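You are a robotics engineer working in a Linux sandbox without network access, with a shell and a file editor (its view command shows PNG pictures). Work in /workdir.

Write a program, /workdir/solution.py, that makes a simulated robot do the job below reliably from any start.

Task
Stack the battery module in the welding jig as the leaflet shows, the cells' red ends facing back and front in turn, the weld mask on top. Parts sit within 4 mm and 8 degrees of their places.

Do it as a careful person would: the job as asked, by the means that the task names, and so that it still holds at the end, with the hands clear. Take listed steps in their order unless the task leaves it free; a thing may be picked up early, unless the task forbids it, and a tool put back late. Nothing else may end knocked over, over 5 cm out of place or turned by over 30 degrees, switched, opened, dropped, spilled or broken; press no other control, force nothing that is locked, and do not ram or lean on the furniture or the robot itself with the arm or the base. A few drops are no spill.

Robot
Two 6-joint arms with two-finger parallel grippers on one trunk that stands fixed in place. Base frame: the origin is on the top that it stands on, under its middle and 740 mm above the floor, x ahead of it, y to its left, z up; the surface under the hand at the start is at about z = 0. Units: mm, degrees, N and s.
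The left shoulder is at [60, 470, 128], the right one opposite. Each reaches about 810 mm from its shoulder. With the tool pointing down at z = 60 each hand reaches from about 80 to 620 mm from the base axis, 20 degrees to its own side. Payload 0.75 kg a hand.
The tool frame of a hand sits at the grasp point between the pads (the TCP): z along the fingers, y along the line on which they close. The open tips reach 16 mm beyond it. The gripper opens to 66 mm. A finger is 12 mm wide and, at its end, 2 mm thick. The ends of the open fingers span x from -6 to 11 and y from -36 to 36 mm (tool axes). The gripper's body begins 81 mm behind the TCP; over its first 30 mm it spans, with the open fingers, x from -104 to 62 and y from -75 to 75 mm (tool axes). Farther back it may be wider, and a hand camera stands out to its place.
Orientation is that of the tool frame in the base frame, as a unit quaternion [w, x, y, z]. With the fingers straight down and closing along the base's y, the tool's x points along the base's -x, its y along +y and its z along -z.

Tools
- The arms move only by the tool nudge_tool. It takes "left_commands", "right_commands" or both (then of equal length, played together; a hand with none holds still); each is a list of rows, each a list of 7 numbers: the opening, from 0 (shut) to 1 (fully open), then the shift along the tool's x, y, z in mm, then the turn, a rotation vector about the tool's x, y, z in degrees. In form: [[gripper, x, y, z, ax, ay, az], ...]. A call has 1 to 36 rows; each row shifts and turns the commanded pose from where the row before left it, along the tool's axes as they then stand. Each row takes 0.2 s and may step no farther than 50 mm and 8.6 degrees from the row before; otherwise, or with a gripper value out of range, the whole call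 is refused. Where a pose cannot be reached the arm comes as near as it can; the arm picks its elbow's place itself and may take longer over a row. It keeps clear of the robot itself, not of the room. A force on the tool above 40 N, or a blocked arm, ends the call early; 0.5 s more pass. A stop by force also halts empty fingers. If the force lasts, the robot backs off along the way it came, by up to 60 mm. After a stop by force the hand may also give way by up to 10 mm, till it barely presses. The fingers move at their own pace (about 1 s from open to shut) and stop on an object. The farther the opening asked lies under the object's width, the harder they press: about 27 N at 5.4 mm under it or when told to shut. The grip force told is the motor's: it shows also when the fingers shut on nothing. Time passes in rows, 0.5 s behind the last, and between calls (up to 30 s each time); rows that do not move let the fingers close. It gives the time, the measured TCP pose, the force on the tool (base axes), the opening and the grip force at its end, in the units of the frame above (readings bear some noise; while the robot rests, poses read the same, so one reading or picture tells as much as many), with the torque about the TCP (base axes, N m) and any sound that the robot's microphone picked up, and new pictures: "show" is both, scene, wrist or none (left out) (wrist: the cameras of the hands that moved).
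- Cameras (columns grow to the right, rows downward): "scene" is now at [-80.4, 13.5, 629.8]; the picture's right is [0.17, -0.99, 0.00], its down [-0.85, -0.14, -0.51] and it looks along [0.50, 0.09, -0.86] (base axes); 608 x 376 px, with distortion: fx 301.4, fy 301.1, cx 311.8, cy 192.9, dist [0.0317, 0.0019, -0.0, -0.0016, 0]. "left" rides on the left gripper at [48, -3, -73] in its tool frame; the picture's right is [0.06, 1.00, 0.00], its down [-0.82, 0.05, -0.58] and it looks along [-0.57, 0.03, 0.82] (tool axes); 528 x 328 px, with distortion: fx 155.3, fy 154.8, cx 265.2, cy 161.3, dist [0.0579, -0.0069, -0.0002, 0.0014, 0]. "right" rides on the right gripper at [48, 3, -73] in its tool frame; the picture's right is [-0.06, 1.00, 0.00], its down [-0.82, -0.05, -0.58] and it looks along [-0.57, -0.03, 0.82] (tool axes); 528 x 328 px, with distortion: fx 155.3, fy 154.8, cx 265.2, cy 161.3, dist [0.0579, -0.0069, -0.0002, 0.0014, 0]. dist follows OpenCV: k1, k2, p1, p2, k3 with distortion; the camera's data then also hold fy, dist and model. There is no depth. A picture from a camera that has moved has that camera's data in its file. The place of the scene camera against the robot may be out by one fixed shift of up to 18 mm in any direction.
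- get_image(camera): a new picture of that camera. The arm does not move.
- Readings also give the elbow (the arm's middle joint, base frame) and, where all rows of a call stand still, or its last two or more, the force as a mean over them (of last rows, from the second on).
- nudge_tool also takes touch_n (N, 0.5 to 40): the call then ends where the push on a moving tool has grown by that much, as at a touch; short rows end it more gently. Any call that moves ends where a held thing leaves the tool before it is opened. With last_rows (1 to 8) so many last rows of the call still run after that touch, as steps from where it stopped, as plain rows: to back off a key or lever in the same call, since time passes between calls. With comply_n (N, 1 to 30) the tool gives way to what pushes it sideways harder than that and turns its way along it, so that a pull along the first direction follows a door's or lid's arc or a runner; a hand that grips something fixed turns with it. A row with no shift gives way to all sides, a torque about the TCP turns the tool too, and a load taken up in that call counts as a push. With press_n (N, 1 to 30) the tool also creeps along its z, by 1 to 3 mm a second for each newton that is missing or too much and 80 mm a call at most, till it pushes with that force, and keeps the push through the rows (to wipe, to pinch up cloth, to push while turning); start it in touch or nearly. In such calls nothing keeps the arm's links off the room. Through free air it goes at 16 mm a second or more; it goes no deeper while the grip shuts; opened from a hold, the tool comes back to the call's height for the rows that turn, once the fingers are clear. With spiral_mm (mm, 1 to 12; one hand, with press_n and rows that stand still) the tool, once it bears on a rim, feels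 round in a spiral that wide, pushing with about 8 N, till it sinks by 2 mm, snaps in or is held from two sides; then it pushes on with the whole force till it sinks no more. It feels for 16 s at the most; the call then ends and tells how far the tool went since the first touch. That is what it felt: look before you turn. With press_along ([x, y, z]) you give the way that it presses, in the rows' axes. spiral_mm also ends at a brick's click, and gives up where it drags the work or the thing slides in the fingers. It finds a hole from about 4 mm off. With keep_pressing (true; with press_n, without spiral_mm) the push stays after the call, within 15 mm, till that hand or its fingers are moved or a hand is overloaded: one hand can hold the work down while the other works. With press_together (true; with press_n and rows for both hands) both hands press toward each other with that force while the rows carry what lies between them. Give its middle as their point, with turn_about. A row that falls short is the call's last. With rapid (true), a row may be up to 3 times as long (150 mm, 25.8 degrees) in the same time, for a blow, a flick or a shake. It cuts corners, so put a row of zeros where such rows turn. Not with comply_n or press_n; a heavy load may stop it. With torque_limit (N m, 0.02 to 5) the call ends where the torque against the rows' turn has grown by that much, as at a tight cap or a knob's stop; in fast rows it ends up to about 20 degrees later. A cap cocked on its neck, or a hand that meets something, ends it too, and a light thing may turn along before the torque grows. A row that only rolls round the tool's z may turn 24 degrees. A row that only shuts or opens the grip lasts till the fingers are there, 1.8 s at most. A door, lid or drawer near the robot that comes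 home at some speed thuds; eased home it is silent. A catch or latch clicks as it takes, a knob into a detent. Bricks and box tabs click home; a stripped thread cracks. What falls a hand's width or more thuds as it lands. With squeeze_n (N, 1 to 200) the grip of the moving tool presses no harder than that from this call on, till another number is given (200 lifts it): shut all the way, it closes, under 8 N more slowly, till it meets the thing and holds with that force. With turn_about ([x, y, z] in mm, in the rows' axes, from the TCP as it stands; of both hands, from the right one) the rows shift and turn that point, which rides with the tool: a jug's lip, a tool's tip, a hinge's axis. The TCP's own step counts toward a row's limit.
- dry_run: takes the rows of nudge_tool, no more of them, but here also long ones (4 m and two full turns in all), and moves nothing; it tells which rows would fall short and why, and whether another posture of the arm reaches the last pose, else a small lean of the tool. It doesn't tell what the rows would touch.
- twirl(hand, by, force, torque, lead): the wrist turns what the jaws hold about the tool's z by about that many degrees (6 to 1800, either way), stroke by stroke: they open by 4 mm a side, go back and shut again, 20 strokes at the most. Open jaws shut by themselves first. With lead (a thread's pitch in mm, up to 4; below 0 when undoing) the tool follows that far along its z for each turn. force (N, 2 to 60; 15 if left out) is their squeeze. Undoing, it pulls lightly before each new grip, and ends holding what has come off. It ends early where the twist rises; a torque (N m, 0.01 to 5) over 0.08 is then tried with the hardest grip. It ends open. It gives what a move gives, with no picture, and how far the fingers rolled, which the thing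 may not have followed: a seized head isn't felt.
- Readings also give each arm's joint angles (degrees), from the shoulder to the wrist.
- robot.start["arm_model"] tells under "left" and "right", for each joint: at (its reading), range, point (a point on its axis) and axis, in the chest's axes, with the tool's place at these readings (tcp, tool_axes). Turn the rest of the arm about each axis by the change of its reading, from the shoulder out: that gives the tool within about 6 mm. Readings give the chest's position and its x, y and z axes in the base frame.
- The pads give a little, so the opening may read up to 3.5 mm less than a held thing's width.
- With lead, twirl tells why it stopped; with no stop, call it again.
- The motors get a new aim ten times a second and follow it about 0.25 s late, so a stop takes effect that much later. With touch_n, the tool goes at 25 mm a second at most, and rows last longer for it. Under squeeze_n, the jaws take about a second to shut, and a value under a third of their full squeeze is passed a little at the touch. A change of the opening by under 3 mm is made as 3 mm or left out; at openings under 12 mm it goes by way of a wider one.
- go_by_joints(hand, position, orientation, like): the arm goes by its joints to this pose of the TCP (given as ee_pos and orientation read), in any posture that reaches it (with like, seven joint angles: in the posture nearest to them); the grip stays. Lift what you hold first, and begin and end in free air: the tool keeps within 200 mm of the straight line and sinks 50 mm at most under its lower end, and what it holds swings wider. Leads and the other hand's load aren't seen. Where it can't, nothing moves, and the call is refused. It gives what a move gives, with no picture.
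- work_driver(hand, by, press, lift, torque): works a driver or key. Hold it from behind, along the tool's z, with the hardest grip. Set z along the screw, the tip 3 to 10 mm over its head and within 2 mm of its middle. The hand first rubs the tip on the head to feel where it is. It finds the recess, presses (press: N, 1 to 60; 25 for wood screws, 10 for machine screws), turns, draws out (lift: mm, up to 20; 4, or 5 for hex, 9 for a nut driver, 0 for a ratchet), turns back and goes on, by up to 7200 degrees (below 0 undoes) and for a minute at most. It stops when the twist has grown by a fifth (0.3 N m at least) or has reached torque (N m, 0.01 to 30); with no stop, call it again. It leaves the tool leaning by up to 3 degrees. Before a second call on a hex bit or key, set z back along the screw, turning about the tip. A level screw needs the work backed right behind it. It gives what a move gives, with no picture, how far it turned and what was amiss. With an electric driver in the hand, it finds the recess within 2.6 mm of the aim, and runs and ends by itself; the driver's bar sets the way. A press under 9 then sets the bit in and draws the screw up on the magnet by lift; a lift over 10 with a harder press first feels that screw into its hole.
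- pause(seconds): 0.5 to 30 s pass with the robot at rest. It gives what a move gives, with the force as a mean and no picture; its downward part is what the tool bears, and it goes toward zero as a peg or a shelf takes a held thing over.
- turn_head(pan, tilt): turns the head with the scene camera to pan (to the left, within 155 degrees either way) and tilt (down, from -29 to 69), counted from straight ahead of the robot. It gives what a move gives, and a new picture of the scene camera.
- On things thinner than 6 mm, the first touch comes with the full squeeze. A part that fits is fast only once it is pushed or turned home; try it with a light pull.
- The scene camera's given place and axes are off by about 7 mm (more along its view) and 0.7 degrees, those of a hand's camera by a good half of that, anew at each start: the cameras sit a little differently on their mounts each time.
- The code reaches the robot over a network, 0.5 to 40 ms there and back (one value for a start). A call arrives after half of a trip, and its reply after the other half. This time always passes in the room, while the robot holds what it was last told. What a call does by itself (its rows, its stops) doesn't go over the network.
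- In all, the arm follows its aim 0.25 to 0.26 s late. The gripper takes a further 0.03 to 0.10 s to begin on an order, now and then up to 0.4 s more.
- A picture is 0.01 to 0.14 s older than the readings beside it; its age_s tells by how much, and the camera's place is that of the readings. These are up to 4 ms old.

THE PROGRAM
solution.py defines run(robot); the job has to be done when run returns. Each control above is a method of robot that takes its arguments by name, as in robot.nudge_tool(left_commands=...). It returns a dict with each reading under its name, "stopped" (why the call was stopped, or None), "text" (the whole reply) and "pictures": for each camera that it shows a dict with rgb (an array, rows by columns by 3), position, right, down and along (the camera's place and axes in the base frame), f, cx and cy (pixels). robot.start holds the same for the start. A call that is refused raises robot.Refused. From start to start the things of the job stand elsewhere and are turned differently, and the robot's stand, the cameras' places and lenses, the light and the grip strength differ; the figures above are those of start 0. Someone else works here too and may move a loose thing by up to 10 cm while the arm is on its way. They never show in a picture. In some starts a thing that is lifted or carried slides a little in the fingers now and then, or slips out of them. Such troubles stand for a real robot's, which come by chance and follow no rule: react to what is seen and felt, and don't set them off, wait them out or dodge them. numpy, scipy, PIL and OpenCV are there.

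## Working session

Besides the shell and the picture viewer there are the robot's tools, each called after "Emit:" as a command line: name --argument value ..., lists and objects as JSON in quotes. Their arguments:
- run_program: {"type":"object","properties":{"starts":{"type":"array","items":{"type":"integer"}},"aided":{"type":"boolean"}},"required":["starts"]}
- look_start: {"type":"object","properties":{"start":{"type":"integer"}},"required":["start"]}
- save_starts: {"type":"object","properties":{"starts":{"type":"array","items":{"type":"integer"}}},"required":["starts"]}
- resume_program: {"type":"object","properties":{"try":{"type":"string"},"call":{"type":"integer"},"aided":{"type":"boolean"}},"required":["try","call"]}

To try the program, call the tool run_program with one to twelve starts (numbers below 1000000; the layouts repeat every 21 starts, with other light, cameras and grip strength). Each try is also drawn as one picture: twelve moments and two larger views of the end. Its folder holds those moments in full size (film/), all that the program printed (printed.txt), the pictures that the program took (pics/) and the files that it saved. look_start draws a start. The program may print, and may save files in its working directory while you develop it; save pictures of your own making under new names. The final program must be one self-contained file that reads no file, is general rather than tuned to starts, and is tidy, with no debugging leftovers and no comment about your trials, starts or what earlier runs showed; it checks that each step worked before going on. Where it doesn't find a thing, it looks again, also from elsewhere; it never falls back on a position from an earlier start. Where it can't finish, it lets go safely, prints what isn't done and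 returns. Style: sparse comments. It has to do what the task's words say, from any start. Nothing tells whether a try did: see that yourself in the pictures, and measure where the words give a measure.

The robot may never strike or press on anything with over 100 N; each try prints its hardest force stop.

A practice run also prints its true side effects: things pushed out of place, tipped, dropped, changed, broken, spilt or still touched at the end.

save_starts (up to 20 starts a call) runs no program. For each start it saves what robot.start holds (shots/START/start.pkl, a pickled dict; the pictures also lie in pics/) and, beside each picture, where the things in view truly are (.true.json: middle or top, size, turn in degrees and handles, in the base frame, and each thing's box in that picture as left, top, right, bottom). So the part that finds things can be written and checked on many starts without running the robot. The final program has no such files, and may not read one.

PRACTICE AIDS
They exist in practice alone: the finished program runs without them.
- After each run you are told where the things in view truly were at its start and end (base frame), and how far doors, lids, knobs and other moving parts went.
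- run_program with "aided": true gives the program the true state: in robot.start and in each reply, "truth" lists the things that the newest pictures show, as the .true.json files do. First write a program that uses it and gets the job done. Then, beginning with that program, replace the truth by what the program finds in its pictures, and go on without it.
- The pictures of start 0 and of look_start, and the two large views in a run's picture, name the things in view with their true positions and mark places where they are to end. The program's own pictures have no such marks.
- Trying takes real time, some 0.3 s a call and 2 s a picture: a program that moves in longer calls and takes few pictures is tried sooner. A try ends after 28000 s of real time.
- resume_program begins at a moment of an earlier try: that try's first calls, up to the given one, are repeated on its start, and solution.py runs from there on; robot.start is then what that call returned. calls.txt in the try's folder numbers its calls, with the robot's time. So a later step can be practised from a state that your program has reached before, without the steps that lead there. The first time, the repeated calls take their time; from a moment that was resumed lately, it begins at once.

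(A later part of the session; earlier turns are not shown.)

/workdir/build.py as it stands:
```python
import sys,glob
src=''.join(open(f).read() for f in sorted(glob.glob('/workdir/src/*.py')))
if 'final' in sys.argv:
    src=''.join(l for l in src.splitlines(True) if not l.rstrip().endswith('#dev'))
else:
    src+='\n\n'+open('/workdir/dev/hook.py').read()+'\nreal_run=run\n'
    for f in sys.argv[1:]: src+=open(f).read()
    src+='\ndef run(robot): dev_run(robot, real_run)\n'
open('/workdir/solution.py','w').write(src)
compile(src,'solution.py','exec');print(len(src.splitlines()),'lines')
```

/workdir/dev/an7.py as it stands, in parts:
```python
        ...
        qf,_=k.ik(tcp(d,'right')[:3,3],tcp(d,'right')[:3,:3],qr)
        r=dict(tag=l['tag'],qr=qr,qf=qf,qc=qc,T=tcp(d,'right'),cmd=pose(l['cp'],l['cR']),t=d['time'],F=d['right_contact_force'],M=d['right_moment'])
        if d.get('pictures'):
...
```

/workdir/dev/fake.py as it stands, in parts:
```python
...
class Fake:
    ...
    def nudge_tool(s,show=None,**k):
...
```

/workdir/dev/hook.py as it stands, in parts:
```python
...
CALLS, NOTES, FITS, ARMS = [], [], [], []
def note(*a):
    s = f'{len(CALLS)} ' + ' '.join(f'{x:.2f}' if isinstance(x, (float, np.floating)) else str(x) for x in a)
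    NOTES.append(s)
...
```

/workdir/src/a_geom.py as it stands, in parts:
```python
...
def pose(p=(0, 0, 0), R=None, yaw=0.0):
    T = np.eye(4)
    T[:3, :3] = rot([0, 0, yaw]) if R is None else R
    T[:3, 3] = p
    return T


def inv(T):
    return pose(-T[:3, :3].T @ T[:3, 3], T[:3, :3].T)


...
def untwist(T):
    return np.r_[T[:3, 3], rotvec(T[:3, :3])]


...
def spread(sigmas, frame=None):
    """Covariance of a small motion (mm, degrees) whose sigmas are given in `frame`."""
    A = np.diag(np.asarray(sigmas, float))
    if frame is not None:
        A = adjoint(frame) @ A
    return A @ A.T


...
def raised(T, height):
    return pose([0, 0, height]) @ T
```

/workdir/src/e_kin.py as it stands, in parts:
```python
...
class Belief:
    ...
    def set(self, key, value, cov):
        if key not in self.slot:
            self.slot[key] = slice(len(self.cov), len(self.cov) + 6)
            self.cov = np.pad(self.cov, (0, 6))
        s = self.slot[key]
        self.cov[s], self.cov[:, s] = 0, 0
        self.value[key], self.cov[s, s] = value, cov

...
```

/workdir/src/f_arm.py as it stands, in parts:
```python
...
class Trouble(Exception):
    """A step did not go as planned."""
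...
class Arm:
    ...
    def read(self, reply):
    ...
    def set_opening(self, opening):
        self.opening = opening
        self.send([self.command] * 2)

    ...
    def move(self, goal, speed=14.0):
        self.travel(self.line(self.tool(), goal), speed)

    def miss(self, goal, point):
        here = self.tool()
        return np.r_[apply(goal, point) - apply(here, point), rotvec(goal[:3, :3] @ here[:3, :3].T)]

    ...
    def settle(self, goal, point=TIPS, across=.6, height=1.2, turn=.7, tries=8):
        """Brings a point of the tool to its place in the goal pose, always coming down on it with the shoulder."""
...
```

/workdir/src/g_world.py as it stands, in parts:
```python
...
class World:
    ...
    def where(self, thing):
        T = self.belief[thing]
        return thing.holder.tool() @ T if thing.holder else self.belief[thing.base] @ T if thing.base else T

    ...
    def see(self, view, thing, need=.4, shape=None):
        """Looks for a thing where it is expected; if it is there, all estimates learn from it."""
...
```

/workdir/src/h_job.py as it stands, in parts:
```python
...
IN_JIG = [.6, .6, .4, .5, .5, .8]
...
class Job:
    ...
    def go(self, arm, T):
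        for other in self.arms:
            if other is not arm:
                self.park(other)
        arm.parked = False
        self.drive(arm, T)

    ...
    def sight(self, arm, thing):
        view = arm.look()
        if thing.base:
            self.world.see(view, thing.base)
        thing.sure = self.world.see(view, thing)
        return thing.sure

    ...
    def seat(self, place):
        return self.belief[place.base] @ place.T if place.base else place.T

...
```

```bash
cd /workdir && cat src/h_job.py; cat dev/hook.py dev/core.py dev/util.py
```

```text
# ---------------------------------------------------------------- the job

ON_TABLE = [8, 8, .5, .2, .2, 4]
IN_HOLDER = [1.2, 1.2, .5, .7, .7, 1.5]
IN_JIG = [.6, .6, .4, .5, .5, .8]
SWEEPS = {'tray': range(-45, 46, 4), 'rack': range(-45, 46, 4), 'carrier': range(0, 360, 4), 'mask': range(0, 180, 4)}


def grips(shape):
    """The ways to hold a shape: their cost and the tool's pose in the shape's frame."""
    return [(abs(lean) / 8, pose([0, spot, shape.tips + 5 * abs(np.sin(lean * RAD))],
                                 rot([0, 0, shape.closing + flip]) @ rot([0, -lean, 0]) @ DOWN) @ pose(-TIPS))
            for lean in shape.leans for flip in (0, 180) for spot in shape.spots]


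class Place:
    """Where a part is to be put down: its pose in the base, and the heights over it at which it enters something."""

    def __init__(self, base, T, entries, final=True):
        self.base, self.T, self.entries, self.final = base, T, entries, final


class Job:
    def __init__(self, robot):
        self.robot = robot
        self.world = World(robot)
        self.belief, self.arms = self.world.belief, self.world.arms
        self.jig = None

    # ---- moving

    def balls(self, arm):
        if arm.held:
            return np.r_[hand_balls(arm.width), shape_balls(arm.held.shape, self.belief[arm.held])]
        return hand_balls(max(arm.width, arm.opening))

    def drive(self, arm, T):
        q = arm.joints_for(T)
        if q is None:
            raise Trouble('a pose is out of reach')
        arm.travel(route(arm, q, Room(self.world), self.balls(arm)))

    def park(self, arm):
        if not arm.parked:
            self.drive(arm, pose([330, arm.shoulder[1], 320], rot([0, -10, 0]) @ DOWN))
            arm.parked = True

    def go(self, arm, T):
        for other in self.arms:
            if other is not arm:
                self.park(other)
        arm.parked = False
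        self.drive(arm, T)

    def vantage(self, arm, point, heading, slant, distances):
        """A pose in free air from which the hand's camera sees the point, or None."""
        room, balls, turn = Room(self.world), self.balls(arm), rot([0, 0, heading])
        for distance in distances:
            for lean in (slant - 10, slant - 20, slant):
                T = pose(point + turn @ rot([0, -slant, 0]) @ [0, 0, distance], turn @ rot([0, -lean, 0]) @ DOWN)
                T = T @ pose(-MOUNT[arm.hand][:3, 3])
                q = arm.joints_for(T)
                if q is not None and q[2] > 25 and room.clearance(T, balls) > 35:
                    return T

    # ---- looking

    def survey(self):
        world = self.world
        for arm in self.arms:
            world.see_fingers(arm.view(self.robot.start['pictures'][arm.hand]))
            self.park(arm)
        view = world.head.look()
        fit = hunt(view, SHAPES['jig'], [inv(view.T) @ pose([x, y, 0]) for x in range(140, 321, 60) for y in range(-120, 121, 60)],
                   spread([13, 13, 4, .5, .5, 2.5]))
        self.jig = world.add('jig', flat(view.T @ fit.T, 0), [15, 15, .3, .05, .05, 3])
        world.see(view, self.jig, .3)
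        score, T = sweep(view, SHAPES['leaflet'], (350, 650, -350, 350), range(-20, 21, 3))[0]
        world.add('leaflet', T, np.zeros(6))
        for kind, yaws in SWEEPS.items():
            score, T = sweep(view, SHAPES[kind], AREA, yaws)[0]
            note('sweep', kind, score, untwist(T))  #dev
            thing = world.add(kind, T, ON_TABLE)
            if kind in ('tray', 'rack'):
                part, spots, z = thing.shape.holds
                for x, y in spots:
                    world.add(part, pose([x, y, z]), IN_HOLDER, thing)
            world.see(view, thing, .3)
        for arm in self.arms:
            self.calibrate(arm)

    def calibrate(self, arm):
        side = np.sign(arm.shoulder[1])
        for heading, slant in ((-80, 38), (-140, 28), (-60, 12), (0, 35), (60, 5)):
            point = apply(self.belief[self.jig], [0, side * 50, 50])
            T = self.vantage(arm, point, side * heading, slant, (250, 280, 310))
            if T is not None:
                self.go(arm, T)
                self.world.see(arm.look(), self.jig)
        note('offsets', arm.hand, self.belief[arm.offset], untwist(self.belief[self.jig]))  #dev

    def sight(self, arm, thing):
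        view = arm.look()
        if thing.base:
            self.world.see(view, thing.base)
        thing.sure = self.world.see(view, thing)
        return thing.sure

    # ---- planning

    def seat(self, place):
        return self.belief[place.base] @ place.T if place.base else place.T

    def access(self, arm, tool, rise, width, room):
        """The cost of coming straight down to a pose of the tool."""
        balls, q, cost = hand_balls(width), None, 0.0
        for height in (rise, rise / 2, 0):
            q = arm.joints_for(raised(tool, height), q)
            if q is None or q[2] < 20:
                return np.inf
            gap = room.clearance(raised(tool, height), balls, floor=False)
            if gap < 1.5:
                return np.inf
            margin = np.minimum(q - arm.chain.low, arm.chain.high - q).min()
            cost = max(cost, max(0, 42 - q[2]) ** 2 / 60 + max(0, 8 - margin) / 2 + max(0, 5 - gap))
        return cost

    def options(self, thing, start, place, arms):
        """Ways to carry a thing from the pose `start` to a place: cost, arm, grip and the turn of a thing that has no front."""
        shape, room = thing.shape, Room(self.world, [thing])
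        rise = shape.boxes[:, 1, 2].max() - shape.tips + 30
        for arm in arms:
            for cost, grip in grips(shape):
                cost += self.access(arm, start @ grip, rise, shape.gap, room)
                for turn in range(0, 360, shape.period) if cost < np.inf else ():
                    tool = self.seat(place) @ pose(yaw=turn) @ grip
                    total = cost + self.access(arm, tool, place.entries[0] + 18, shape.release, room)
                    if total < np.inf:
                        yield total + norm(start[:2, 3] - arm.shoulder[:2]) / 100, thing, arm, grip, turn

    def best(self, things, place):
        return min((o for t in things for o in self.options(t, self.world.where(t), place, self.arms)), key=lambda o: o[0], default=None)

    # ---- handling

    def pick(self, arm, thing, grip):
        world, shape = self.world, thing.shape
        top = shape.boxes[:, 1, 2].max() - shape.tips

        def tool(height=0):
            T = world.where(thing)
            return raised(flat(T) @ grip, height)

        arm.opening = shape.gap
        self.go(arm, tool(top + 30))
        if not self.sight(arm, thing):
            raise Trouble(f'the {thing.kind} is not where it was')
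        arm.move(tool(top + 8))
        if not self.sight(arm, thing):
            raise Trouble(f'the {thing.kind} is not where it was')
        arm.settle(tool(top + 5), across=1.2, height=2.5, turn=1.2)
        arm.move(tool(1), 8)
        arm.settle(tool(), across=.9, height=.9, turn=.8)
        note('grip miss', arm.miss(tool(), TIPS))  #dev
        arm.set_opening(0)
        note('width', arm.width)  #dev
        if not shape.thick - 4 < arm.width < shape.thick + 2:
            raise Trouble(f'the fingers did not get the {thing.kind}')
        pads = pose(TIPS - [0, 0, 3])
        centre = apply(grip, pads[:3, 3])
        held = inv(arm.tool()) @ world.where(thing)
        miss = untwist(inv(pads) @ held @ grip @ pads) * [1, 0, 1, 0, 1, 0]
        held = pads @ twist(miss) @ inv(pads) @ inv(grip)
        self.belief.set(thing, held, spread([1, .2, .8, .5, 1.5, .6], inv(held) @ pads))
        thing.holder, thing.base, arm.held = arm, None, thing
        arm.move(raised(arm.tool(), 35), 8)
        if not world.see(arm.look(), thing):
            note('held thing not seen')  #dev

    def put(self, arm, thing, place, turn):
        world = self.world

        def tool(height=0, shift=(0, 0, 0)):
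            return pose(shift) @ raised(self.seat(place), height) @ pose(yaw=turn) @ inv(self.belief[thing])

        def look():
            view = arm.look()
            world.see(view, self.jig)
            world.see(view, thing)

        def height():
            return world.where(thing)[2, 3] - self.seat(place)[2, 3]

        self.go(arm, tool(place.entries[0] + 18))
        look()
        for entry in place.entries:
            for shift in ((0, 0, 0), (0, .8, 0), (0, -.8, 0), (.8, 0, 0), (-.8, 0, 0)):
                arm.move(tool(entry + 5), 8)
                look()
                point = self.belief[thing][:3, 3]
                ok = arm.settle(tool(entry + 3, shift), point, across=.35, height=1.2, turn=.4)
                note('settled', ok, arm.miss(tool(entry + 3, shift), point))  #dev
                arm.push(min(12, entry + 8), 4)
                note('probe', entry, height(), arm.miss(tool(height(), shift), point))  #dev
                if height() < max(entry - 3, 2):
                    break
            else:
                raise Trouble(f'the {thing.kind} does not go in')
        arm.push(height() + 6, 15)
        note('seat', height(), arm.miss(tool(), point))  #dev
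        arm.relax()
        T = world.where(thing)
        arm.set_opening(thing.shape.release)
        thing.holder, arm.held, thing.base, thing.done = None, None, place.base, place.final
        self.belief.set(thing, place.T @ pose(yaw=turn), spread(IN_JIG if place.base else [2, 2, .5, .2, .2, 2]))
        arm.move(raised(arm.tool(), thing.shape.boxes[:, 1, 2].max() - thing.shape.tips + 20), 8)
        self.sight(arm, thing)
        note('placed', thing.kind, untwist(inv(place.T @ pose(yaw=turn)) @ self.belief[thing]))  #dev

    def carry(self, option, place):
        _, thing, arm, grip, turn = option
        note('carry', thing.kind, arm.hand, option[0], untwist(place.T))  #dev
        self.pick(arm, thing, grip)
        self.put(arm, thing, place, turn)

    def stops(self, thing, place):
        """Places where one arm may leave a thing for the other, the best first."""
        world = self.world
        if thing.kind == 'plate':
            taken = [self.belief[t][1, 3] for t in world.all('plate') if t.base is self.jig]
            free = [y for y in SLOTS if all(abs(y - other) > 10 for other in taken)]
            free.sort(key=lambda y: abs(y + self.belief[self.jig][1, 3]))
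            yield from (Place(self.jig, pose([0, y, FLOOR]), [WALL_TOP - FLOOR], False) for y in free)
            return
        room, balls = Room(world, [thing]), shape_balls(thing.shape)
        spots = sorted(((x, y) for x in range(80, 441, 20) for y in range(-140, 141, 20)), key=lambda p: np.hypot(p[0] - 60, abs(p[1]) + 470))
        for x, y in spots:
            for yaw in range(0, thing.shape.period, 45):
                if room.clearance(pose([x, y, 0], yaw=yaw), balls, floor=False) > 25:
                    yield Place(None, pose([x, y, 0], yaw=yaw), [0], False)

    def fill(self, kind, place):
        things = self.world.loose(kind)
        option = self.best(things, place)
        if option is None or option[0] > 14:
            thing = min(things, key=lambda t: min(norm(self.world.where(t)[:2, 3] - arm.shoulder[:2]) for arm in self.arms))
            for stop in self.stops(thing, place):
                first = self.best([thing], stop)
                if first and first[0] < 14 and any(o[0] < 14 for o in self.options(thing, self.seat(stop), place, self.arms)):
                    self.carry(first, stop)
                    option = self.best([thing], place)
                    break
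        if option is None:
            raise Trouble(f'no arm can bring a {kind} to its place')
        self.carry(option, place)

    def steps(self):
        def at(x, y, z, entries, yaw=0):
            return Place(self.jig, pose([x, y, z], yaw=yaw), entries)

        side = np.sign(self.belief[self.world.all('rack')[0]][1, 3])
        steps = [('plate', at(0, y, FLOOR, [WALL_TOP - FLOOR])) for y in SLOTS * -side]
        steps += [('cell', at(0, BAYS[k], FLOOR, [108 if k in (0, 5) else 102, WALL_TOP - FLOOR], 180 * (k % 2))) for k in (0, 2, 4, 1, 3, 5)]
        steps += [('carrier', at(0, 0, POST_TOP, [PIN_TOP - POST_TOP]))]
        return steps

    def work(self):
        self.survey()
        for kind, place in self.steps():
            checkpoint(self)  #dev
            self.fill(kind, place)


def run(robot):
    Job(robot).work()
import pickle, time, traceback, os
np.set_printoptions(precision=1, suppress=True, linewidth=200)
CALLS, NOTES, FITS, ARMS = [], [], [], []
def note(*a):
    s = f'{len(CALLS)} ' + ' '.join(f'{x:.2f}' if isinstance(x, (float, np.floating)) else str(x) for x in a)
    NOTES.append(s)
def note_fit(view, thing, fit):
    d = untwist(inv(fit.guess) @ fit.T)
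    r = dict(call=view.call, cam=getattr(view.source, 'hand', 'scene'), kind=thing.kind, held=bool(thing.holder), score=fit.score, seen=fit.seen, T=fit.T, guess=fit.guess,
             prior=fit.prior, cov=fit.cov, C=view.T.copy(), width=getattr(view, 'width', 0), others=[(next(k for k, v in SHAPES.items() if v is s), T) for s, T in fit.others],
             hidden=np.packbits(view.hidden))
    if hasattr(fit, 'edges'): r.update(uv=fit.edges.uv.astype('float32'), offset=fit.offset.astype('float32'))
    FITS.append(r)
    note('  fit', len(FITS) - 1, thing.kind, 'held' if thing.holder else '', fit.score, int(fit.seen), d, 'chi', float(np.sqrt(d @ np.linalg.solve(fit.prior, d))))
def note_arm(arm):
    ARMS.append(dict(call=len(CALLS), hand=arm.hand, q=arm.q.copy(), command=np.array(arm.command), side=arm.side.copy(), band=arm.band.copy(), tool=arm.tool()))
def checkpoint(job):
    robot = job.robot
    job.robot = job.world.head.robot = None
    for a in job.arms: a.robot = None
    try:
        STATES[len(CALLS)] = pickle.dumps(job)
    except Exception as e:
        note('no checkpoint', repr(e)[:80])
    job.robot = job.world.head.robot = robot
    for a in job.arms: a.robot = robot
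STATES = {}
class Recorder:
    def __init__(self, robot):
        self.inner, self.start, self.Refused = robot, robot.start, robot.Refused
    def __getattr__(self, name):
        f = getattr(self.inner, name)
        def call(**k):
            r = f(**k)
            d = {a: b for a, b in r.items() if a not in ('pictures',)}
            d['pictures'] = {c: {a: b for a, b in p.items() if a != 'rgb'} for c, p in r.get('pictures', {}).items()}
            CALLS.append((name, k, d))
            if r['stopped']: note('STOPPED', r['stopped'])
            return r
        return call
def dev_run(robot, main):
    t = time.time(); c = time.process_time()
    try:
        main(Recorder(robot))
    except Exception:
        note(traceback.format_exc()); print(traceback.format_exc()[-600:])
    print('calls', len(CALLS), 'wall', int(time.time() - t), 'cpu', int(time.process_time() - c))
    open('notes.txt', 'w').write('\n'.join(NOTES) + '\n')
    start = dict(robot.start); start['pictures'] = {c: {a: b for a, b in p.items() if a != 'rgb'} for c, p in start.get('pictures', {}).items()}
    pickle.dump(dict(calls=CALLS, fits=FITS, arms=ARMS, start=start, states=STATES), open('log.pkl', 'wb'))
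import sys,pickle,json,time,glob
sys.path.insert(0,'/workdir/dev')
for f in sorted(glob.glob('/workdir/src/*.py')): exec(compile(open(f).read(),f,'exec'))
exec(open("/workdir/dev/hook.py").read())
from util import load,pics,montage,zoom,start,plot
np.set_printoptions(precision=2,suppress=True,linewidth=200)
exec(open('/workdir/dev/tools.py').read())
import numpy as np, cv2, json, pickle
def K(p): return np.array([[p['f'],0,p['cx']],[0,p.get('fy',p['f']),p['cy']],[0,0,1.]])
def Rc(p): return np.array([p['right'],p['down'],p['along']],float).T
def ray(p,uv):
    uv=np.array(uv,float).reshape(-1,1,2)
    n=cv2.undistortPointsIter(uv,K(p),np.array(p['dist'],float),None,None,(3,50,1e-9)).reshape(-1,2)
    return np.c_[n,np.ones(len(n))]@Rc(p).T
def onz(p,uv,z=0):
    d=ray(p,uv);o=np.array(p['position'],float)
    return o+d*((z-o[2])/d[:,2])[:,None]
def proj(p,X):
    X=(np.array(X,float).reshape(-1,3)-np.array(p['position']))@Rc(p)
    return cv2.projectPoints(X,np.zeros(3),np.zeros(3),K(p),np.array(p['dist'],float))[0].reshape(-1,2)
def start(i): return pickle.load(open(f'/workdir/shots/{i}/start.pkl','rb'))
def load(run): return pickle.load(open(f'/workdir/runs/{run}/log.pkl','rb'))
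def pics(run): return {l['tag'][4:]:list(l['d']['pictures'].values())[0] for l in load(run) if l['tag'].startswith('pic_')}
def montage(ims,cols,out='/workdir/pics/a.png',labels=None,s=1):
    v=[]
    for i,im in enumerate(ims):
        im=np.ascontiguousarray(im[:,:,::-1])
        if s!=1: im=cv2.resize(im,None,fx=s,fy=s,interpolation=cv2.INTER_CUBIC if s>1 else cv2.INTER_AREA)
        if labels: cv2.putText(im,str(labels[i]),(5,im.shape[0]-8),0,.55,(0,255,255),1)
        v.append(im)
    while len(v)%cols: v.append(v[0]*0)
    cv2.imwrite(out,np.vstack([np.hstack(v[j:j+cols]) for j in range(0,len(v),cols)]))
def zoom(im,x,y,w,h,s,grid=20):
    c=cv2.resize(im[y:y+h,x:x+w],None,fx=s,fy=s,interpolation=cv2.INTER_CUBIC)
    for gx in range((x//grid+1)*grid,x+w,grid):
        X=int((gx-x+.5)*s);cv2.line(c,(X,0),(X,8),(255,0,255),1);cv2.putText(c,str(gx),(X-12,20),0,.4,(255,0,255),1)
    for gy in range((y//grid+1)*grid,y+h,grid):
        Y=int((gy-y+.5)*s);cv2.line(c,(0,Y),(8,Y),(255,0,255),1);cv2.putText(c,str(gy),(10,Y+4),0,.4,(255,0,255),1)
    return c
def plot(series,title='',w=260,h=220):
    im=np.full((h,w,3),255,'uint8');X=np.concatenate([s[0] for s in series]);Y=np.concatenate([s[1] for s in series])
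    x0,x1,y0,y1=X.min(),X.max()+1e-6,Y.min(),Y.max()+1e-6
    for (x,y),c in zip(series,[(255,0,0),(0,0,255),(0,150,0),(200,0,200),(0,150,150),(90,90,90)]):
        P=np.c_[40+(np.array(x)-x0)/(x1-x0)*(w-50),h-20-(np.array(y)-y0)/(y1-y0)*(h-40)].astype(np.int32)
        cv2.polylines(im,[P],False,c,1,cv2.LINE_AA)
        for p in P: cv2.circle(im,tuple(p.tolist()),2,c,-1)
    for t,p in ((f'{y1:.2f}',(0,24)),(f'{y0:.2f}',(0,h-20)),(f'{x0:.2f}',(30,h-4)),(f'{x1:.2f}',(w-45,h-4)),(title,(50,12))): cv2.putText(im,t,p,0,.4,(0,0,0),1)
    return im
```

```bash
cd /workdir && cat dev/tools.py dev/fake.py dev/t_plan.py dev/t_sweep.py dev/x_set.py; ls runs/008_start3 | head -20
```

```text
def draw(view,fits,s=3,crop=None,guess=False):
    im=np.clip(view.rgb,0,255).astype('uint8').copy()
    im[view.hidden>0]=im[view.hidden>0]//2+np.array([0,50,0],'uint8')
    im=cv2.resize(im,None,fx=s,fy=s,interpolation=cv2.INTER_CUBIC)
    for f in fits:
        if guess:
            for u in Edges(view,f.shape,f.guess,f.others).uv: cv2.circle(im,tuple(np.round((u+.5)*s-.5).astype(int).tolist()),0,(0,255,255),-1)
        if not hasattr(f,'edges'): continue
        for u,r in zip(f.edges.uv,f.offset):
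            c=(255,0,0) if np.isnan(r) else (0,200,0) if abs(r)<.5 else (255,0,255)
            cv2.circle(im,tuple(np.round((u+.5)*s-.5).astype(int).tolist()),1,c,-1)
    if crop: im=im[int(crop[1]*s):int((crop[1]+crop[3])*s),int(crop[0]*s):int((crop[0]+crop[2])*s)]
    return im
def geomfit(build,g,free,items,iters=4,verbose=True,reach=2.5):
    """items: list of [view,T,prior,others]; joint refinement of geometry parameters and poses (priors stay at the first T)"""
    counts=[];orig=Shape.count
    def rec(self,n): c=orig(self,n);counts.append(c);return c
    g=dict(g);T0=[it[1] for it in items]
    for it in range(iters):
        counts.clear();Shape.count=rec;S=build(g);dS=[]
        for k in free:
            c=iter(counts);Shape.count=lambda self,n:next(c)
            dS.append(build({**g,k:g[k]+.01}))
        Shape.count=orig
        H=np.eye(len(free))*.02;b=np.zeros(len(free));fits=[]
        for item,Tp in zip(items,T0):
            v,T,prior,others=item[:4]
            f=Fit(v,S,Tp,prior,others,wide=True);fits.append(f)
            if f.score<.15: continue
            item[1]=f.T;e=Edges(v,S,f.T,others);d,sure=e.match(np.full(len(e.uv),reach if it<iters-2 else 1.5))
            Jg=[]
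            for s2 in dS:
                dX=(s2.point-S.point)[e.idx]/.01;dr=(s2.radius-S.radius)[e.idx]/.01
                rad=S.radius[e.idx];dX=dX+(e.X-S.point[e.idx])*(dr/np.where(rad==0,1,rad))[:,None]
                Jg.append((e.J[:,:3]*dX).sum(1))
            Jg=np.array(Jg).T;w=e.weight*sure/(1+(d/.6)**2);w*=min(1,150/w.sum())/.49
            info=np.linalg.inv(prior+1e-8*np.eye(6));x0=untwist(inv(Tp)@f.T)
            A=e.J.T@(e.J*w[:,None])+info;B=e.J.T@(Jg*w[:,None])
            H+=Jg.T@(Jg*w[:,None])-B.T@np.linalg.solve(A,B);b+=Jg.T@(w*d)-B.T@np.linalg.solve(A,e.J.T@(w*d)-info@x0)
        x=np.linalg.solve(H,b);sd=np.sqrt(np.diag(np.linalg.inv(H)))
        for k,dx in zip(free,x): g[k]+=dx
        if verbose and it in(0,iters-1): print(' '.join(f'{k}={g[k]:.2f}({s:.2f})' for k,s in zip(free,sd)));print('  scores',np.array([f.score for f in fits]))
    return g,fits
def views():
    out={}
    for k,d in pickle.load(open('/workdir/dev/views.pkl','rb')).items():
        v=View.__new__(View);v.__dict__=d;out[k]=v
    return out
def ortho(v,T,z,w,h,s):
    """top-down resampling about frame T at height z; image right=-y, up=+x"""
    a,b=np.meshgrid(-(np.arange(w*s)/s-w/2),-(np.arange(h*s)/s-h/2));X=apply(T,np.stack([b,a,a*0+z],-1))
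    im=np.clip(cv2.remap(v.rgb,v.pixels(X).astype('float32'),None,cv2.INTER_CUBIC),0,255).astype('uint8')
    for y in range(-(w//20)*10,w//2,10): cv2.line(im,(int((w/2-y)*s),0),(int((w/2-y)*s),10 if y%50 else 20),(255,0,255),1)
    for x in range(-(h//20)*10,h//2,10): cv2.line(im,(0,int((h/2-x)*s)),(10 if x%50 else 20,int((h/2-x)*s)),(255,0,255),1)
    return im
def tri(*obs):
    A=np.zeros((3,3));b=np.zeros(3)
    for v,uv in obs:
        d=v.rays(uv)[0];d/=norm(d);P=np.eye(3)-np.outer(d,d);A+=P;b+=P@v.T[:3,3]
    return np.linalg.solve(A,b)
from core import *
class Fake:
    """ideal arms, blind: for testing the planning"""
    class Refused(Exception): pass
    def __init__(s,i):
        s.start=start(i);s.d={k:v for k,v in s.start.items()};s.n=0
        s.ch={h:Chain(s.start['arm_model'][h],np.array(s.start['chest position'],float)) for h in('left','right')}
        s.q={h:np.array(s.start[h+'_joint angles'])[JOINTS] for h in s.ch};s.rows=0;s.thick=0
    def nudge_tool(s,show=None,**k):
        for h in s.ch:
            for r in k.get(h+'_commands',[]):
                assert norm(r[1:4])<=50 and norm(r[4:])<=8.6,r
                q=s.ch[h].solve(s.ch[h].fk(s.q[h])@twist(np.array(r[1:])),s.q[h]);assert q is not None
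                s.q[h]=q;T=s.ch[h].fk(q);x,y,z,w=Rotation.from_matrix(T[:3,:3]).as_quat();s.rows+=1
                s.d.update({h+'_ee_pos':T[:3,3],h+'_orientation':[w,x,y,z],h+'_joint angles':np.insert(q,2,0),h+'_gripper_width':max(r[0]*66,s.thick)})
        s.n+=1
        return dict(s.d)
    def turn_head(s,**k): return dict(s.d)
from fake import *
def one(i):
    NOTES.clear();r=Fake(i);job=Job(r);w=job.world
    real=World.see
    World.see=lambda self,view,thing,*a: real(self,view,thing,*a) if isinstance(view.source,Head) else True
    Arm.look=lambda self:type('V',(),dict(source=self))()
    def push(self,depth,stride,slack=4):
        t=self.held;h=min(depth,max(0,w.where(t)[2,3]-job.seat(job.cur)[2,3]));self.move(raised(self.tool(),-h));return h
    Arm.push=push
    oc=job.carry;out=[]
    def carry(o,p):
        job.cur=p;r.thick=o[1].shape.thick;out.append(f"{o[1].kind[:2]}{o[2].hand[0]}{'' if p.final else '*'}{o[0]:.0f}/{tilt_of(o[3]@pose(R=DOWN)):.0f}");oc(o,p)
    job.carry=carry;t=time.time()
    try: job.work()
    except Trouble as e: out.append(str(e));traceback.print_exc(limit=-3)
    World.see=real
    print(i,untwist(job.belief[job.jig])[:2],' '.join(out),'calls',r.n,'rows',r.rows,int(time.time()-t),'s',flush=True)
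for i in map(int,sys.argv[1:]): one(i)
from core import *
def outline(im,v,shape,T,c,s):
    if len(shape.point):
        for u in Edges(v,shape,inv(v.T)@T).uv: cv2.circle(im,tuple(np.round((u+.5)*s-.5).astype(int).tolist()),0,c,-1)
    else:
        for u in v.pixels(apply(T,[m[:3] for m in shape.marks])): cv2.circle(im,tuple(np.round((u+.5)*s-.5).astype(int).tolist()),2,c,-1)
if __name__=='__main__':
  ims=[];AREA=(-60,640,-640,640)
  for i in range(20):
    v=View(start(i)['pictures']['scene']);t=time.time();s=1.3
    im=cv2.resize(np.clip(v.rgb,0,255).astype('uint8'),None,fx=s,fy=s);o=[]
    for k,yaws in (('tray',range(-45,46,4)),('rack',range(-45,46,4)),('carrier',range(0,360,4)),('mask',range(0,180,4)),('leaflet',range(-20,21,3)),('black link',range(0,180,15)),('red link',range(0,180,15))):
        r=sweep(v,SHAPES[k],AREA if k!='leaflet' else (350,650,-350,350),yaws,count=2);o.append(f'{k[:4]} {r[0][0]:.2f}/{r[1][0]:.2f}');outline(im,v,SHAPES[k],r[0][1],(0,255,0),s)
    t1=time.time()
    f=hunt(v,SHAPES['jig'],[inv(v.T)@pose([x,y,0]) for x in range(140,321,60) for y in range(-120,121,60)],spread([13,13,4,.5,.5,2.5]))
    outline(im,v,SHAPES['jig'],v.T@f.T,(255,0,255),s)
    print(i,*o,'jig',round(f.score,2),untwist(v.T@f.T)[[0,1,5]],round(t1-t,1),round(time.time()-t1,1));ims.append(im)
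  pickle.dump(ims,open('/tmp/ims.pkl','wb'));montage([ims[i] for i in (0,4,8,13,17,18)],2)
def real_run(robot):
    job = Job(robot); rng = np.random.default_rng(1)
    for a in job.arms: job.park(a)
    point = np.array([5, 0, 96.])
    for arm in job.arms:
        e = np.sign(arm.shoulder[1])
        for k in range(14):
            T = pose([rng.uniform(150, 260), e * rng.uniform(10, 160), 225], rot([0, 0, rng.choice([0, -90 * e, 90 * e])]) @ DOWN)
            if arm.joints_for(raised(T, 15)) is None: continue
            arm.parked = False
            arm.travel([arm.joints_for(raised(T, 15))]); arm.move(raised(T, 2), 8)
            n = len(CALLS); ok = arm.settle(T, point, across=.45, height=1.0, turn=.6, tries=12)
            a = apply(arm.tool(), point); arm.plunge(8, point)
            note('result', arm.hand, int(arm.q[2]), ok, len(CALLS) - n - 1, 'plunge', apply(arm.tool(), point) - a, (arm.band * 100).astype(int))
        job.park(arm)
calls.txt
film
film.png
log.pkl
notes.txt
pics
printed.txt
solution.py
```

View /workdir/start0/pics/000_scene.png

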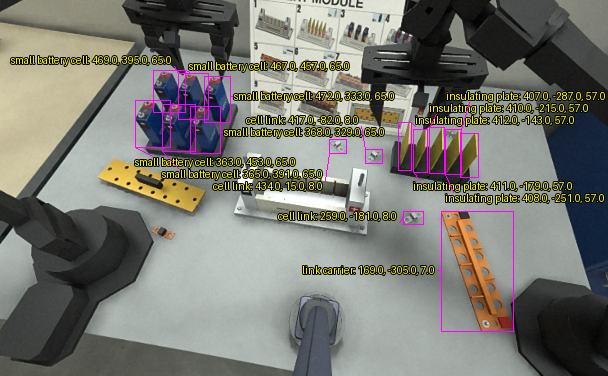

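```bash
cd /workdir && grep -E "carry|probe|seat|placed" runs/008_start3/notes.txt | cut -c1-110 | head -80
```

```text
24 carry plate right 3.69 [  0.  -32.3  10.    0.    0.    0. ]
49 probe 58.60 57.93 [-1.1 -1.9 -0.  -0.6  0.1 -0.4]
57 probe 58.60 47.94 [ 0.1 -0.3  0.   0.2 -0.2 -0.1]
61 seat 0.17 [-1.3 -1.1 -0.2 -0.3  0.   0. ]
65 placed plate [ 0.2 -0.1  0.  -0.1  0.3 -0.3]
65 carry plate left 5.19 [ 0.  64.6 10.   0.   0.   0. ]
91 probe 58.60 48.90 [-0.2  0.3  0.   0.1  0.4 -0.1]
95 seat -0.02 [-1.5  1.2  0.   0.4  0.4 -0.2]
99 placed plate [ 0.2 -0.3  0.   0.1  0.2  0.1]
99 carry plate right 6.76 [ 0.  32.3 10.   0.   0.   0. ]
129 probe 58.60 58.33 [ 1.2  1.6 -0.  -0.5 -0.5 -0.1]
144 probe 58.60 55.27 [-0.8  0.2  0.   0.1  0.4  0.1]
148 seat 0.39 [-2.5 -0.7 -0.4 -0.2  0.8  0.4]
152 placed plate [-0.2  0.5 -0.   0.1 -0.3 -0.4]
152 carry plate right 4.14 [ 0.  0. 10.  0.  0.  0.]
179 probe 58.60 51.64 [ 0.7  0.4 -0.  -0.1  0.  -0.1]
183 seat 0.36 [ 0.1 -1.6 -0.4 -0.9  0.3 -0. ]
187 placed plate [ 0.2 -0.4 -0.   0.1  0.3 -0.4]
187 carry plate right 4.33 [  0.  -32.3  10.    0.    0.    0. ]
208 probe 58.60 48.89 [-0.1  0.4 -0.  -0.2 -0.1  0.2]
212 seat 0.17 [-1.7 -1.3 -0.2 -1.   0.3  0.1]
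216 placed plate [ 0.2 -0.2  0.1 -0.3  0.2 -0.2]
216 carry plate right 4.54 [  0.  -64.6  10.    0.    0.    0. ]
239 probe 58.60 50.02 [-0.5 -0.6 -0.   0.1  0.   0. ]
243 seat 0.54 [-1.3 -0.9 -0.5 -0.1 -0.   0.2]
247 placed plate [ 0.3 -0.1  0.  -0.   0.3 -0.2]
247 carry cell left 2.94 [ 0.  80.8 10.   0.   0.   0. ]
267 probe 108 99.75 [-0.6  1.   0.   0.1  0.2 -0.2]
282 probe 58.60 50.85 [ 0.2  0.3 -0.   0.2 -0.3  0. ]
286 seat 3.24 [-0.4  1.9 -3.2  0.6 -0.3  0.1]
290 placed cell [ 0.1 -0.2  0.3  0.3  0.2 -0.2]
290 carry cell left 3.06 [ 0.  16.1 10.   0.   0.   0. ]
317 probe 102 91.49 [-1.2  1.2  0.   0.1 -0.2 -0. ]
329 probe 58.60 51.75 [-0.1  1.2  0.   0.2  0.2  0. ]
333 seat 2.22 [-0.4  1.9 -2.2  0.4  0.2  0.1]
337 placed cell [ 0.1  0.1  0.3 -0.1  0.1  0.2]
337 carry cell left 4.74 [  0.  -48.4  10.    0.    0.    0. ]
358 probe 102 93.58 [-0.1  0.1  0.   0.1 -0.   0.2]
373 probe 58.60 57.36 [-1.3  1.7  0.   1.1  1.   0.1]
387 probe 58.60 59.16 [-2.1  1.2  0.  -0.2  0.3 -0.2]
402 probe 58.60 55.99 [-0.3 -0.2  0.   0.9  0.2  0.2]
417 probe 58.60 49.97 [ 0.8 -0.1 -0.  -0.7 -0.5 -0. ]
421 seat 1.94 [ 0.1  1.3 -1.9 -0.4 -0.5  0.1]
425 placed cell [ 0.1  0.2  0.2  0.   0.1 -0.4]
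425 carry cell left 3.92 [  0.   48.4  10.    0.    0.  180. ]
458 probe 102 90.27 [-1.5 -0.2 -0.   0.1 -0.2 -0.1]
469 probe 58.60 51.02 [-0.4  0.3 -0.   0.   0.3 -0.2]
473 seat 2.43 [-0.7  2.  -2.4  0.3  0.4 -0.6]
477 placed cell [ 0.   0.3  0.4 -0.4  0.   0.4]
477 carry cell left 4.06 [  0.  -16.1  10.    0.    0.  180. ]
505 probe 102 104.19 [ 1.6 -1.6  0.  -0.  -0.4  0. ]
519 probe 102 102.01 [-1.4  3.   0.   0.6  0.  -0.1]
534 probe 102 94.02 [ 0.7 -0.4  0.  -0.4  0.1  0.1]
544 probe 58.60 50.75 [-0.4 -0.2  0.   0.  -0.3  0. ]
548 seat 2.39 [-0.1  1.4 -2.4  0.6 -0.2  0. ]
552 placed cell [-0.   0.   0.3  0.1 -0.1  0. ]
552 carry cell left 8.42 [  0.  -80.8  10.    0.    0.  180. ]
579 probe 108 107.00 [-0.9  1.1  0.   0.5 -0.  -0.1]
593 probe 108 98.29 [ 0.5 -0.5 -0.  -0.3  0.3 -0.2]
600 probe 58.60 50.58 [-0.1 -1.3  0.   0.1 -0.1  0. ]
604 seat 1.78 [-1.   2.  -1.8  0.9  0.  -0.2]
608 placed cell [0.  0.  0.4 0.2 0.2 0.1]
608 carry carrier right 5.27 [  0.   0. 118.   0.   0.   0.]
628 probe 40.00 39.83 [-0.6 -1.5  0.  -0.7 -0.   0. ]
643 probe 40.00 35.68 [-0.9  0.7  0.  -0.5  0.2  0.1]
646 seat 1.27 [-0.9  0.  -1.3 -0.8  0.4 -0. ]
650 placed carrier [ 0.3 -0.7  0.3  0.2 -0.2  0.1]
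```

```bash
cd /workdir && cat > dev/x_spiral.py <<'EOF'
def put(self, arm, thing, place, turn):
    world = self.world
    def tool(height=0, shift=(0, 0, 0)):
        return pose(shift) @ raised(self.seat(place), height) @ pose(yaw=turn) @ inv(self.belief[thing])
    def look():
        view = arm.look(); world.see(view, self.jig); world.see(view, thing)
    def height():
        return world.where(thing)[2, 3] - self.seat(place)[2, 3]
    self.go(arm, tool(place.entries[0] + 18))
    look()
    arm.move(tool(place.entries[0] + 6), 8)
    look()
    point = self.belief[thing][:3, 3]
    arm.settle(tool(place.entries[0] + 3), point, across=1.2, height=2, turn=.7, tries=4)
    note('start', arm.miss(tool(height()), point), height())
    for k in range(5):
        down = arm.tool()[:3, :3].T @ [0, 0, -1]
        t0 = CALLS[-1][2]['time']
        r = arm.robot.nudge_tool(**{arm.hand + '_commands': [[0, 0, 0, 0, 0, 0, 0]] * 2}, press_n=4, spiral_mm=4, press_along=[float(x) for x in down])
        arm.read(r); arm.command = arm.q; arm.side[:] = 0
        note('spiral', k, 'dt', r['time'] - t0, 'h', height(), arm.miss(tool(height()), point), r['stopped'], r[arm.hand + '_contact_force'], '|', [l for l in r['text'].splitlines() if ':' not in l or len(l) > 90])
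        look()
        if height() < 2.5: break
    else:
        raise Trouble('no way in')
    arm.set_opening(thing.shape.release)
    note('released', arm.miss(tool(), point))
    thing.holder, arm.held, thing.base, thing.done = None, None, place.base, place.final
    self.belief.set(thing, place.T @ pose(yaw=turn), spread(IN_JIG if place.base else [2, 2, .5, .2, .2, 2]))
    arm.move(raised(arm.tool(), thing.shape.boxes[:, 1, 2].max() - thing.shape.tips + 20), 8)
    self.sight(arm, thing)
    note('placed', thing.kind, untwist(inv(place.T @ pose(yaw=turn)) @ self.belief[thing]))
Job.put = put
EOF
python build.py dev/x_spiral.py
```

```text
1471 lines
```

Emit:
run_program --starts '[2,3]'

```text
start 2: the program ran to its end; ended at 223 s after 64 calls; force stops 0; side effects: mod plate3 is still touched; picture: runs/014_start2/film.png
truly, at the start (base frame, mm): small battery cell middle [290.0, 306.0, 65.0], turned -87.0 degrees; small battery cell middle [293.0, 244.0, 65.0], turned -87.0 degrees; small battery cell middle [297.0, 182.0, 65.0], turned -87.0 degrees; small battery cell middle [394.0, 312.0, 65.0], turned -87.0 degrees; small battery cell middle [397.0, 250.0, 65.0], turned -87.0 degrees; small battery cell middle [401.0, 188.0, 65.0], turned -87.0 degrees; insulating plate middle [385.0, -238.0, 57.0], turned -93.0 degrees; insulating plate middle [384.0, -274.0, 57.0], turned -93.0 degrees; insulating plate middle [382.0, -310.0, 57.0], turned -93.0 degrees; insulating plate middle [380.0, -346.0, 57.0], turned -93.0 degrees; insulating plate middle [378.0, -382.0, 57.0], turned -93.0 degrees; link carrier middle [109.0, -287.0, 7.0], turned -37.0 degrees; cell link middle [65.0, 48.0, 8.0], turned 91.0 degrees; cell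 link middle [350.0, 19.0, 8.0], turned 35.0 degrees; cell link middle [55.0, -138.0, 8.0], turned -151.0 degrees; cell link middle [328.0, -57.0, 8.0], turned 162.0 degrees
truly, at the end (base frame, mm): small battery cell middle [290.0, 306.0, 65.0], turned -87.0 degrees; small battery cell middle [293.0, 244.0, 65.0], turned -87.0 degrees; small battery cell middle [297.0, 182.0, 65.0], turned -87.0 degrees; small battery cell middle [394.0, 312.0, 65.0], turned -87.0 degrees; small battery cell middle [397.0, 250.0, 65.0], turned -87.0 degrees; small battery cell middle [401.0, 188.0, 65.0], turned -87.0 degrees; insulating plate middle [385.0, -238.0, 57.0], turned -93.0 degrees; insulating plate middle [384.0, -274.0, 57.0], turned -93.0 degrees; insulating plate middle [382.0, -310.0, 57.0], turned -93.0 degrees; insulating plate middle [197.0, 3.0, 63.0], turned -90.0 degrees; insulating plate middle [198.0, 35.0, 63.0], turned -90.0 degrees; link carrier middle [109.0, -287.0, 7.0], turned -37.0 degrees; cell link middle [65.0, 48.0, 8.0], turned 91.0 degrees; cell link middle [350.0, 19.0, 8.0], turned 35.0 degrees; cell link middle [55.0, -138.0, 8.0], turned -151.0 degrees; cell link middle [328.0, -57.0, 8.0], turned 162.0 degrees
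st):
  File "solution.py", line 1428, in dev_run
    main(Recorder(robot))
    ~~~~^^^^^^^^^^^^^^^^^
  File "solution.py", line 1382, in run
    Job(robot).work()
    ~~~~~~~~~~~~~~~^^
  File "solution.py", line 1378, in work
    self.fill(kind, place)
    ~~~~~~~~~^^^^^^^^^^^^^
  File "solution.py", line 1362, in fill
    self.carry(option, place)
    ~~~~~~~~~~^^^^^^^^^^^^^^^
  File "solution.py", line 1331, in carry
    self.put(arm, thing, place, turn)
    ~~~~~~~~^^^^^^^^^^^^^^^^^^^^^^^^^
  File "solution.py", line 1461, in put
    raise Trouble('no way in')
<run_path>.Trouble: no way in

calls 64 wall 206 cpu 6

start 3: the program ran to its end; ended at 248 s after 107 calls; force stops 0; side effects: mod plate3 is still touched; picture: runs/014_start3/film.png
truly, at the start (base frame, mm): small battery cell middle [341.0, 406.0, 65.0], turned -93.0 degrees; small battery cell middle [338.0, 344.0, 65.0], turned -93.0 degrees; small battery cell middle [334.0, 282.0, 65.0], turned -93.0 degrees; small battery cell middle [445.0, 400.0, 65.0], turned -93.0 degrees; small battery cell middle [442.0, 338.0, 65.0], turned -93.0 degrees; small battery cell middle [438.0, 276.0, 65.0], turned -93.0 degrees; insulating plate middle [402.0, -177.0, 57.0], turned -88.0 degrees; insulating plate middle [403.0, -213.0, 57.0], turned -88.0 degrees; insulating plate middle [405.0, -249.0, 57.0], turned -88.0 degrees; insulating plate middle [406.0, -285.0, 57.0], turned -88.0 degrees; insulating plate middle [408.0, -321.0, 57.0], turned -88.0 degrees; link carrier middle [201.0, -285.0, 7.0], turned -91.0 degrees; cell link middle [488.0, -261.0, 8.0], turned -132.0 degrees; cell link middle [33.0, -178.0, 8.0], turned -73.0 degrees; cell link middle [316.0,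 -309.0, 8.0], turned 180.0 degrees; cell link middle [377.0, -16.0, 8.0], turned -33.0 degrees
truly, at the end (base frame, mm): small battery cell middle [341.0, 406.0, 65.0], turned -93.0 degrees; small battery cell middle [338.0, 344.0, 65.0], turned -93.0 degrees; small battery cell middle [334.0, 282.0, 65.0], turned -93.0 degrees; small battery cell middle [445.0, 400.0, 65.0], turned -93.0 degrees; small battery cell middle [442.0, 338.0, 65.0], turned -93.0 degrees; small battery cell middle [438.0, 276.0, 65.0], turned -93.0 degrees; insulating plate middle [402.0, -177.0, 57.0], turned -88.0 degrees; insulating plate middle [403.0, -213.0, 57.0], turned -88.0 degrees; insulating plate middle [405.0, -249.0, 57.0], turned -88.0 degrees; insulating plate middle [261.0, 50.0, 96.0], turned -90.0 degrees; insulating plate middle [248.0, 84.0, 63.0], turned -90.0 degrees; link carrier middle [201.0, -285.0, 7.0], turned -91.0 degrees; cell link middle [488.0, -261.0, 8.0], turned -132.0 degrees; cell link middle [33.0, -178.0, 8.0], turned -73.0 degrees; cell link middle [316.0, -309.0, 8.0], turned 180.0 degrees; cell link middle [377.0, -16.0, 8.0], turned -33.0 degrees
st):
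  File "solution.py", line 1428, in dev_run
    main(Recorder(robot))
    ~~~~^^^^^^^^^^^^^^^^^
  File "solution.py", line 1382, in run
    Job(robot).work()
    ~~~~~~~~~~~~~~~^^
  File "solution.py", line 1378, in work
    self.fill(kind, place)
    ~~~~~~~~~^^^^^^^^^^^^^
  File "solution.py", line 1362, in fill
    self.carry(option, place)
    ~~~~~~~~~~^^^^^^^^^^^^^^^
  File "solution.py", line 1331, in carry
    self.put(arm, thing, place, turn)
    ~~~~~~~~^^^^^^^^^^^^^^^^^^^^^^^^^
  File "solution.py", line 1461, in put
    raise Trouble('no way in')
<run_path>.Trouble: no way in

calls 107 wall 215 cpu 8
```

```bash
cd /workdir && for s in 2 3; do grep -E "carry|start|spiral|released|placed" runs/014_start$s/notes.txt | cut -c1-420 ; done
```

```text
20 carry plate right 3.29 [ 0.  64.6 12.   0.   0.   0. ]
35 start [-0.2  0.4 -0.   0.  -0.1  0.2] 62.12
36 spiral 0 dt 22.70 h 0.78 [-0.9 -1.7  0.  -1.6  0.   0.3] None [3.1, 8.0, 7.6] | []
38 released [ 0.7  4.5  3.3 -0.4 -0.3  0.2]
40 placed plate [ 0.1  0.  -0.  -0.   0.1  0.1]
40 carry plate right 3.39 [ 0.  32.3 12.   0.   0.   0. ]
54 start [-0.1  0.5 -0.   0.2  0.3 -0. ] 59.97
55 spiral 0 dt 20.50 h 6.00 [ 0.3 -0.4  0.  -0.6 -0.2  1.1] None [0.2, 3.2, 9.3] | []
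57 spiral 1 dt 16.70 h 5.35 [-1.   1.   0.   1.3  0.5  2.6] None [0.0, -14.6, 8.1] | []
59 spiral 2 dt 16.70 h 5.19 [ 0.  -0.1 -0.  -0.7  0.3  3. ] None [0.9, 10.3, 0.9] | []
61 spiral 3 dt 17.40 h 4.83 [-1.1  0.8  0.   0.6  0.4  4.9] None [1.1, -8.4, 7.2] | []
63 spiral 4 dt 16.80 h 4.47 [-2.3  1.1  0.   1.3  2.   6.8] None [6.1, -0.9, 10.1] | []
    self.carry(option, place)
  File "solution.py", line 1331, in carry
24 carry plate right 3.69 [  0.  -32.3  12.    0.    0.    0. ]
43 start [ 0.2 -0.9  0.  -0.2 -0.  -0.3] 62.71
44 spiral 0 dt 9.40 h -0.19 [-1.4 -1.4  0.  -0.4  0.5 -0.3] stopped in row 2 (right hand): it sank and bears again, or is held from two sides; the commanded pose is now the measured one [0.5, -0.4, 2.2] | ['stopped in row 2 (right hand): it sank and bears again, or is held from two sides; the commanded pose is now the measured one']
46 released [-0.9 -1.2  0.4 -0.5  0.4 -0.3]
48 placed plate [-0.1 -0.3 -0.1 -0.3  0.  -0.1]
48 carry plate left 5.19 [ 0.  64.6 12.   0.   0.   0. ]
73 start [ 0.1 -0.4  0.  -0.4 -0.5 -0.2] 61.21
74 spiral 0 dt 21.80 h 0.02 [-0.7 -0.   0.  -0.5  0.4 -1.3] None [8.6, -2.8, 5.4] | []
76 released [-0.1 -1.4  0.2 -0.7  0.3 -1.2]
78 placed plate [ 0.1  0.1 -0.   0.1  0.1  0.8]
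78 carry plate right 6.87 [ 0.  32.3 12.   0.   0.   0. ]
97 start [ 1.1 -0.2 -0.  -0.2 -0.  -0.1] 61.01
98 spiral 0 dt 6.40 h 51.03 [-9.7  0.6 -0.  -0.7  1.1  1.3] stopped in row 2 (right hand): it sank and bears again, or is held from two sides; the commanded pose is now the measured one [-0.1, -1.0, -0.9] | ['stopped in row 2 (right hand): it sank and bears again, or is held from two sides; the commanded pose is now the measured one']
100 spiral 1 dt 2.90 h 45.06 [-20.2  -0.3   0.   -1.4   1.8   1.8] stopped in row 2 (right hand): it sank and bears again, or is held from two sides; the commanded pose is now the measured one [0.1, -0.7, 2.0] | ['stopped in row 2 (right hand): it sank and bears again, or is held from two sides; the commanded pose is now the measured one']
102 spiral 2 dt 8.00 h 35.66 [-29.2   0.8  -0.   -1.5   2.4   2. ] stopped in row 2 (right hand): it sank and bears again, or is held from two sides; the commanded pose is now the measured one [-1.3, -3.6, 0.2] | ['stopped in row 2 (right hand): it sank and bears again, or is held from two sides; the commanded pose is now the measured one']
104 spiral 3 dt 5.90 h 27.34 [-35.7  -0.4  -0.   -1.9   2.5   1.5] stopped in row 2 (right hand): it sank and bears again, or is held from two sides; the commanded pose is now the measured one [-0.2, -0.3, 0.4] | ['stopped in row 2 (right hand): it sank and bears again, or is held from two sides; the commanded pose is now the measured one']
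106 spiral 4 dt 17.30 h 22.37 [-39.   -1.4  -0.   -3.5   3.3   0.4] None [3.5, 7.7, 11.2] | []
    self.carry(option, place)
  File "solution.py", line 1331, in carry
```

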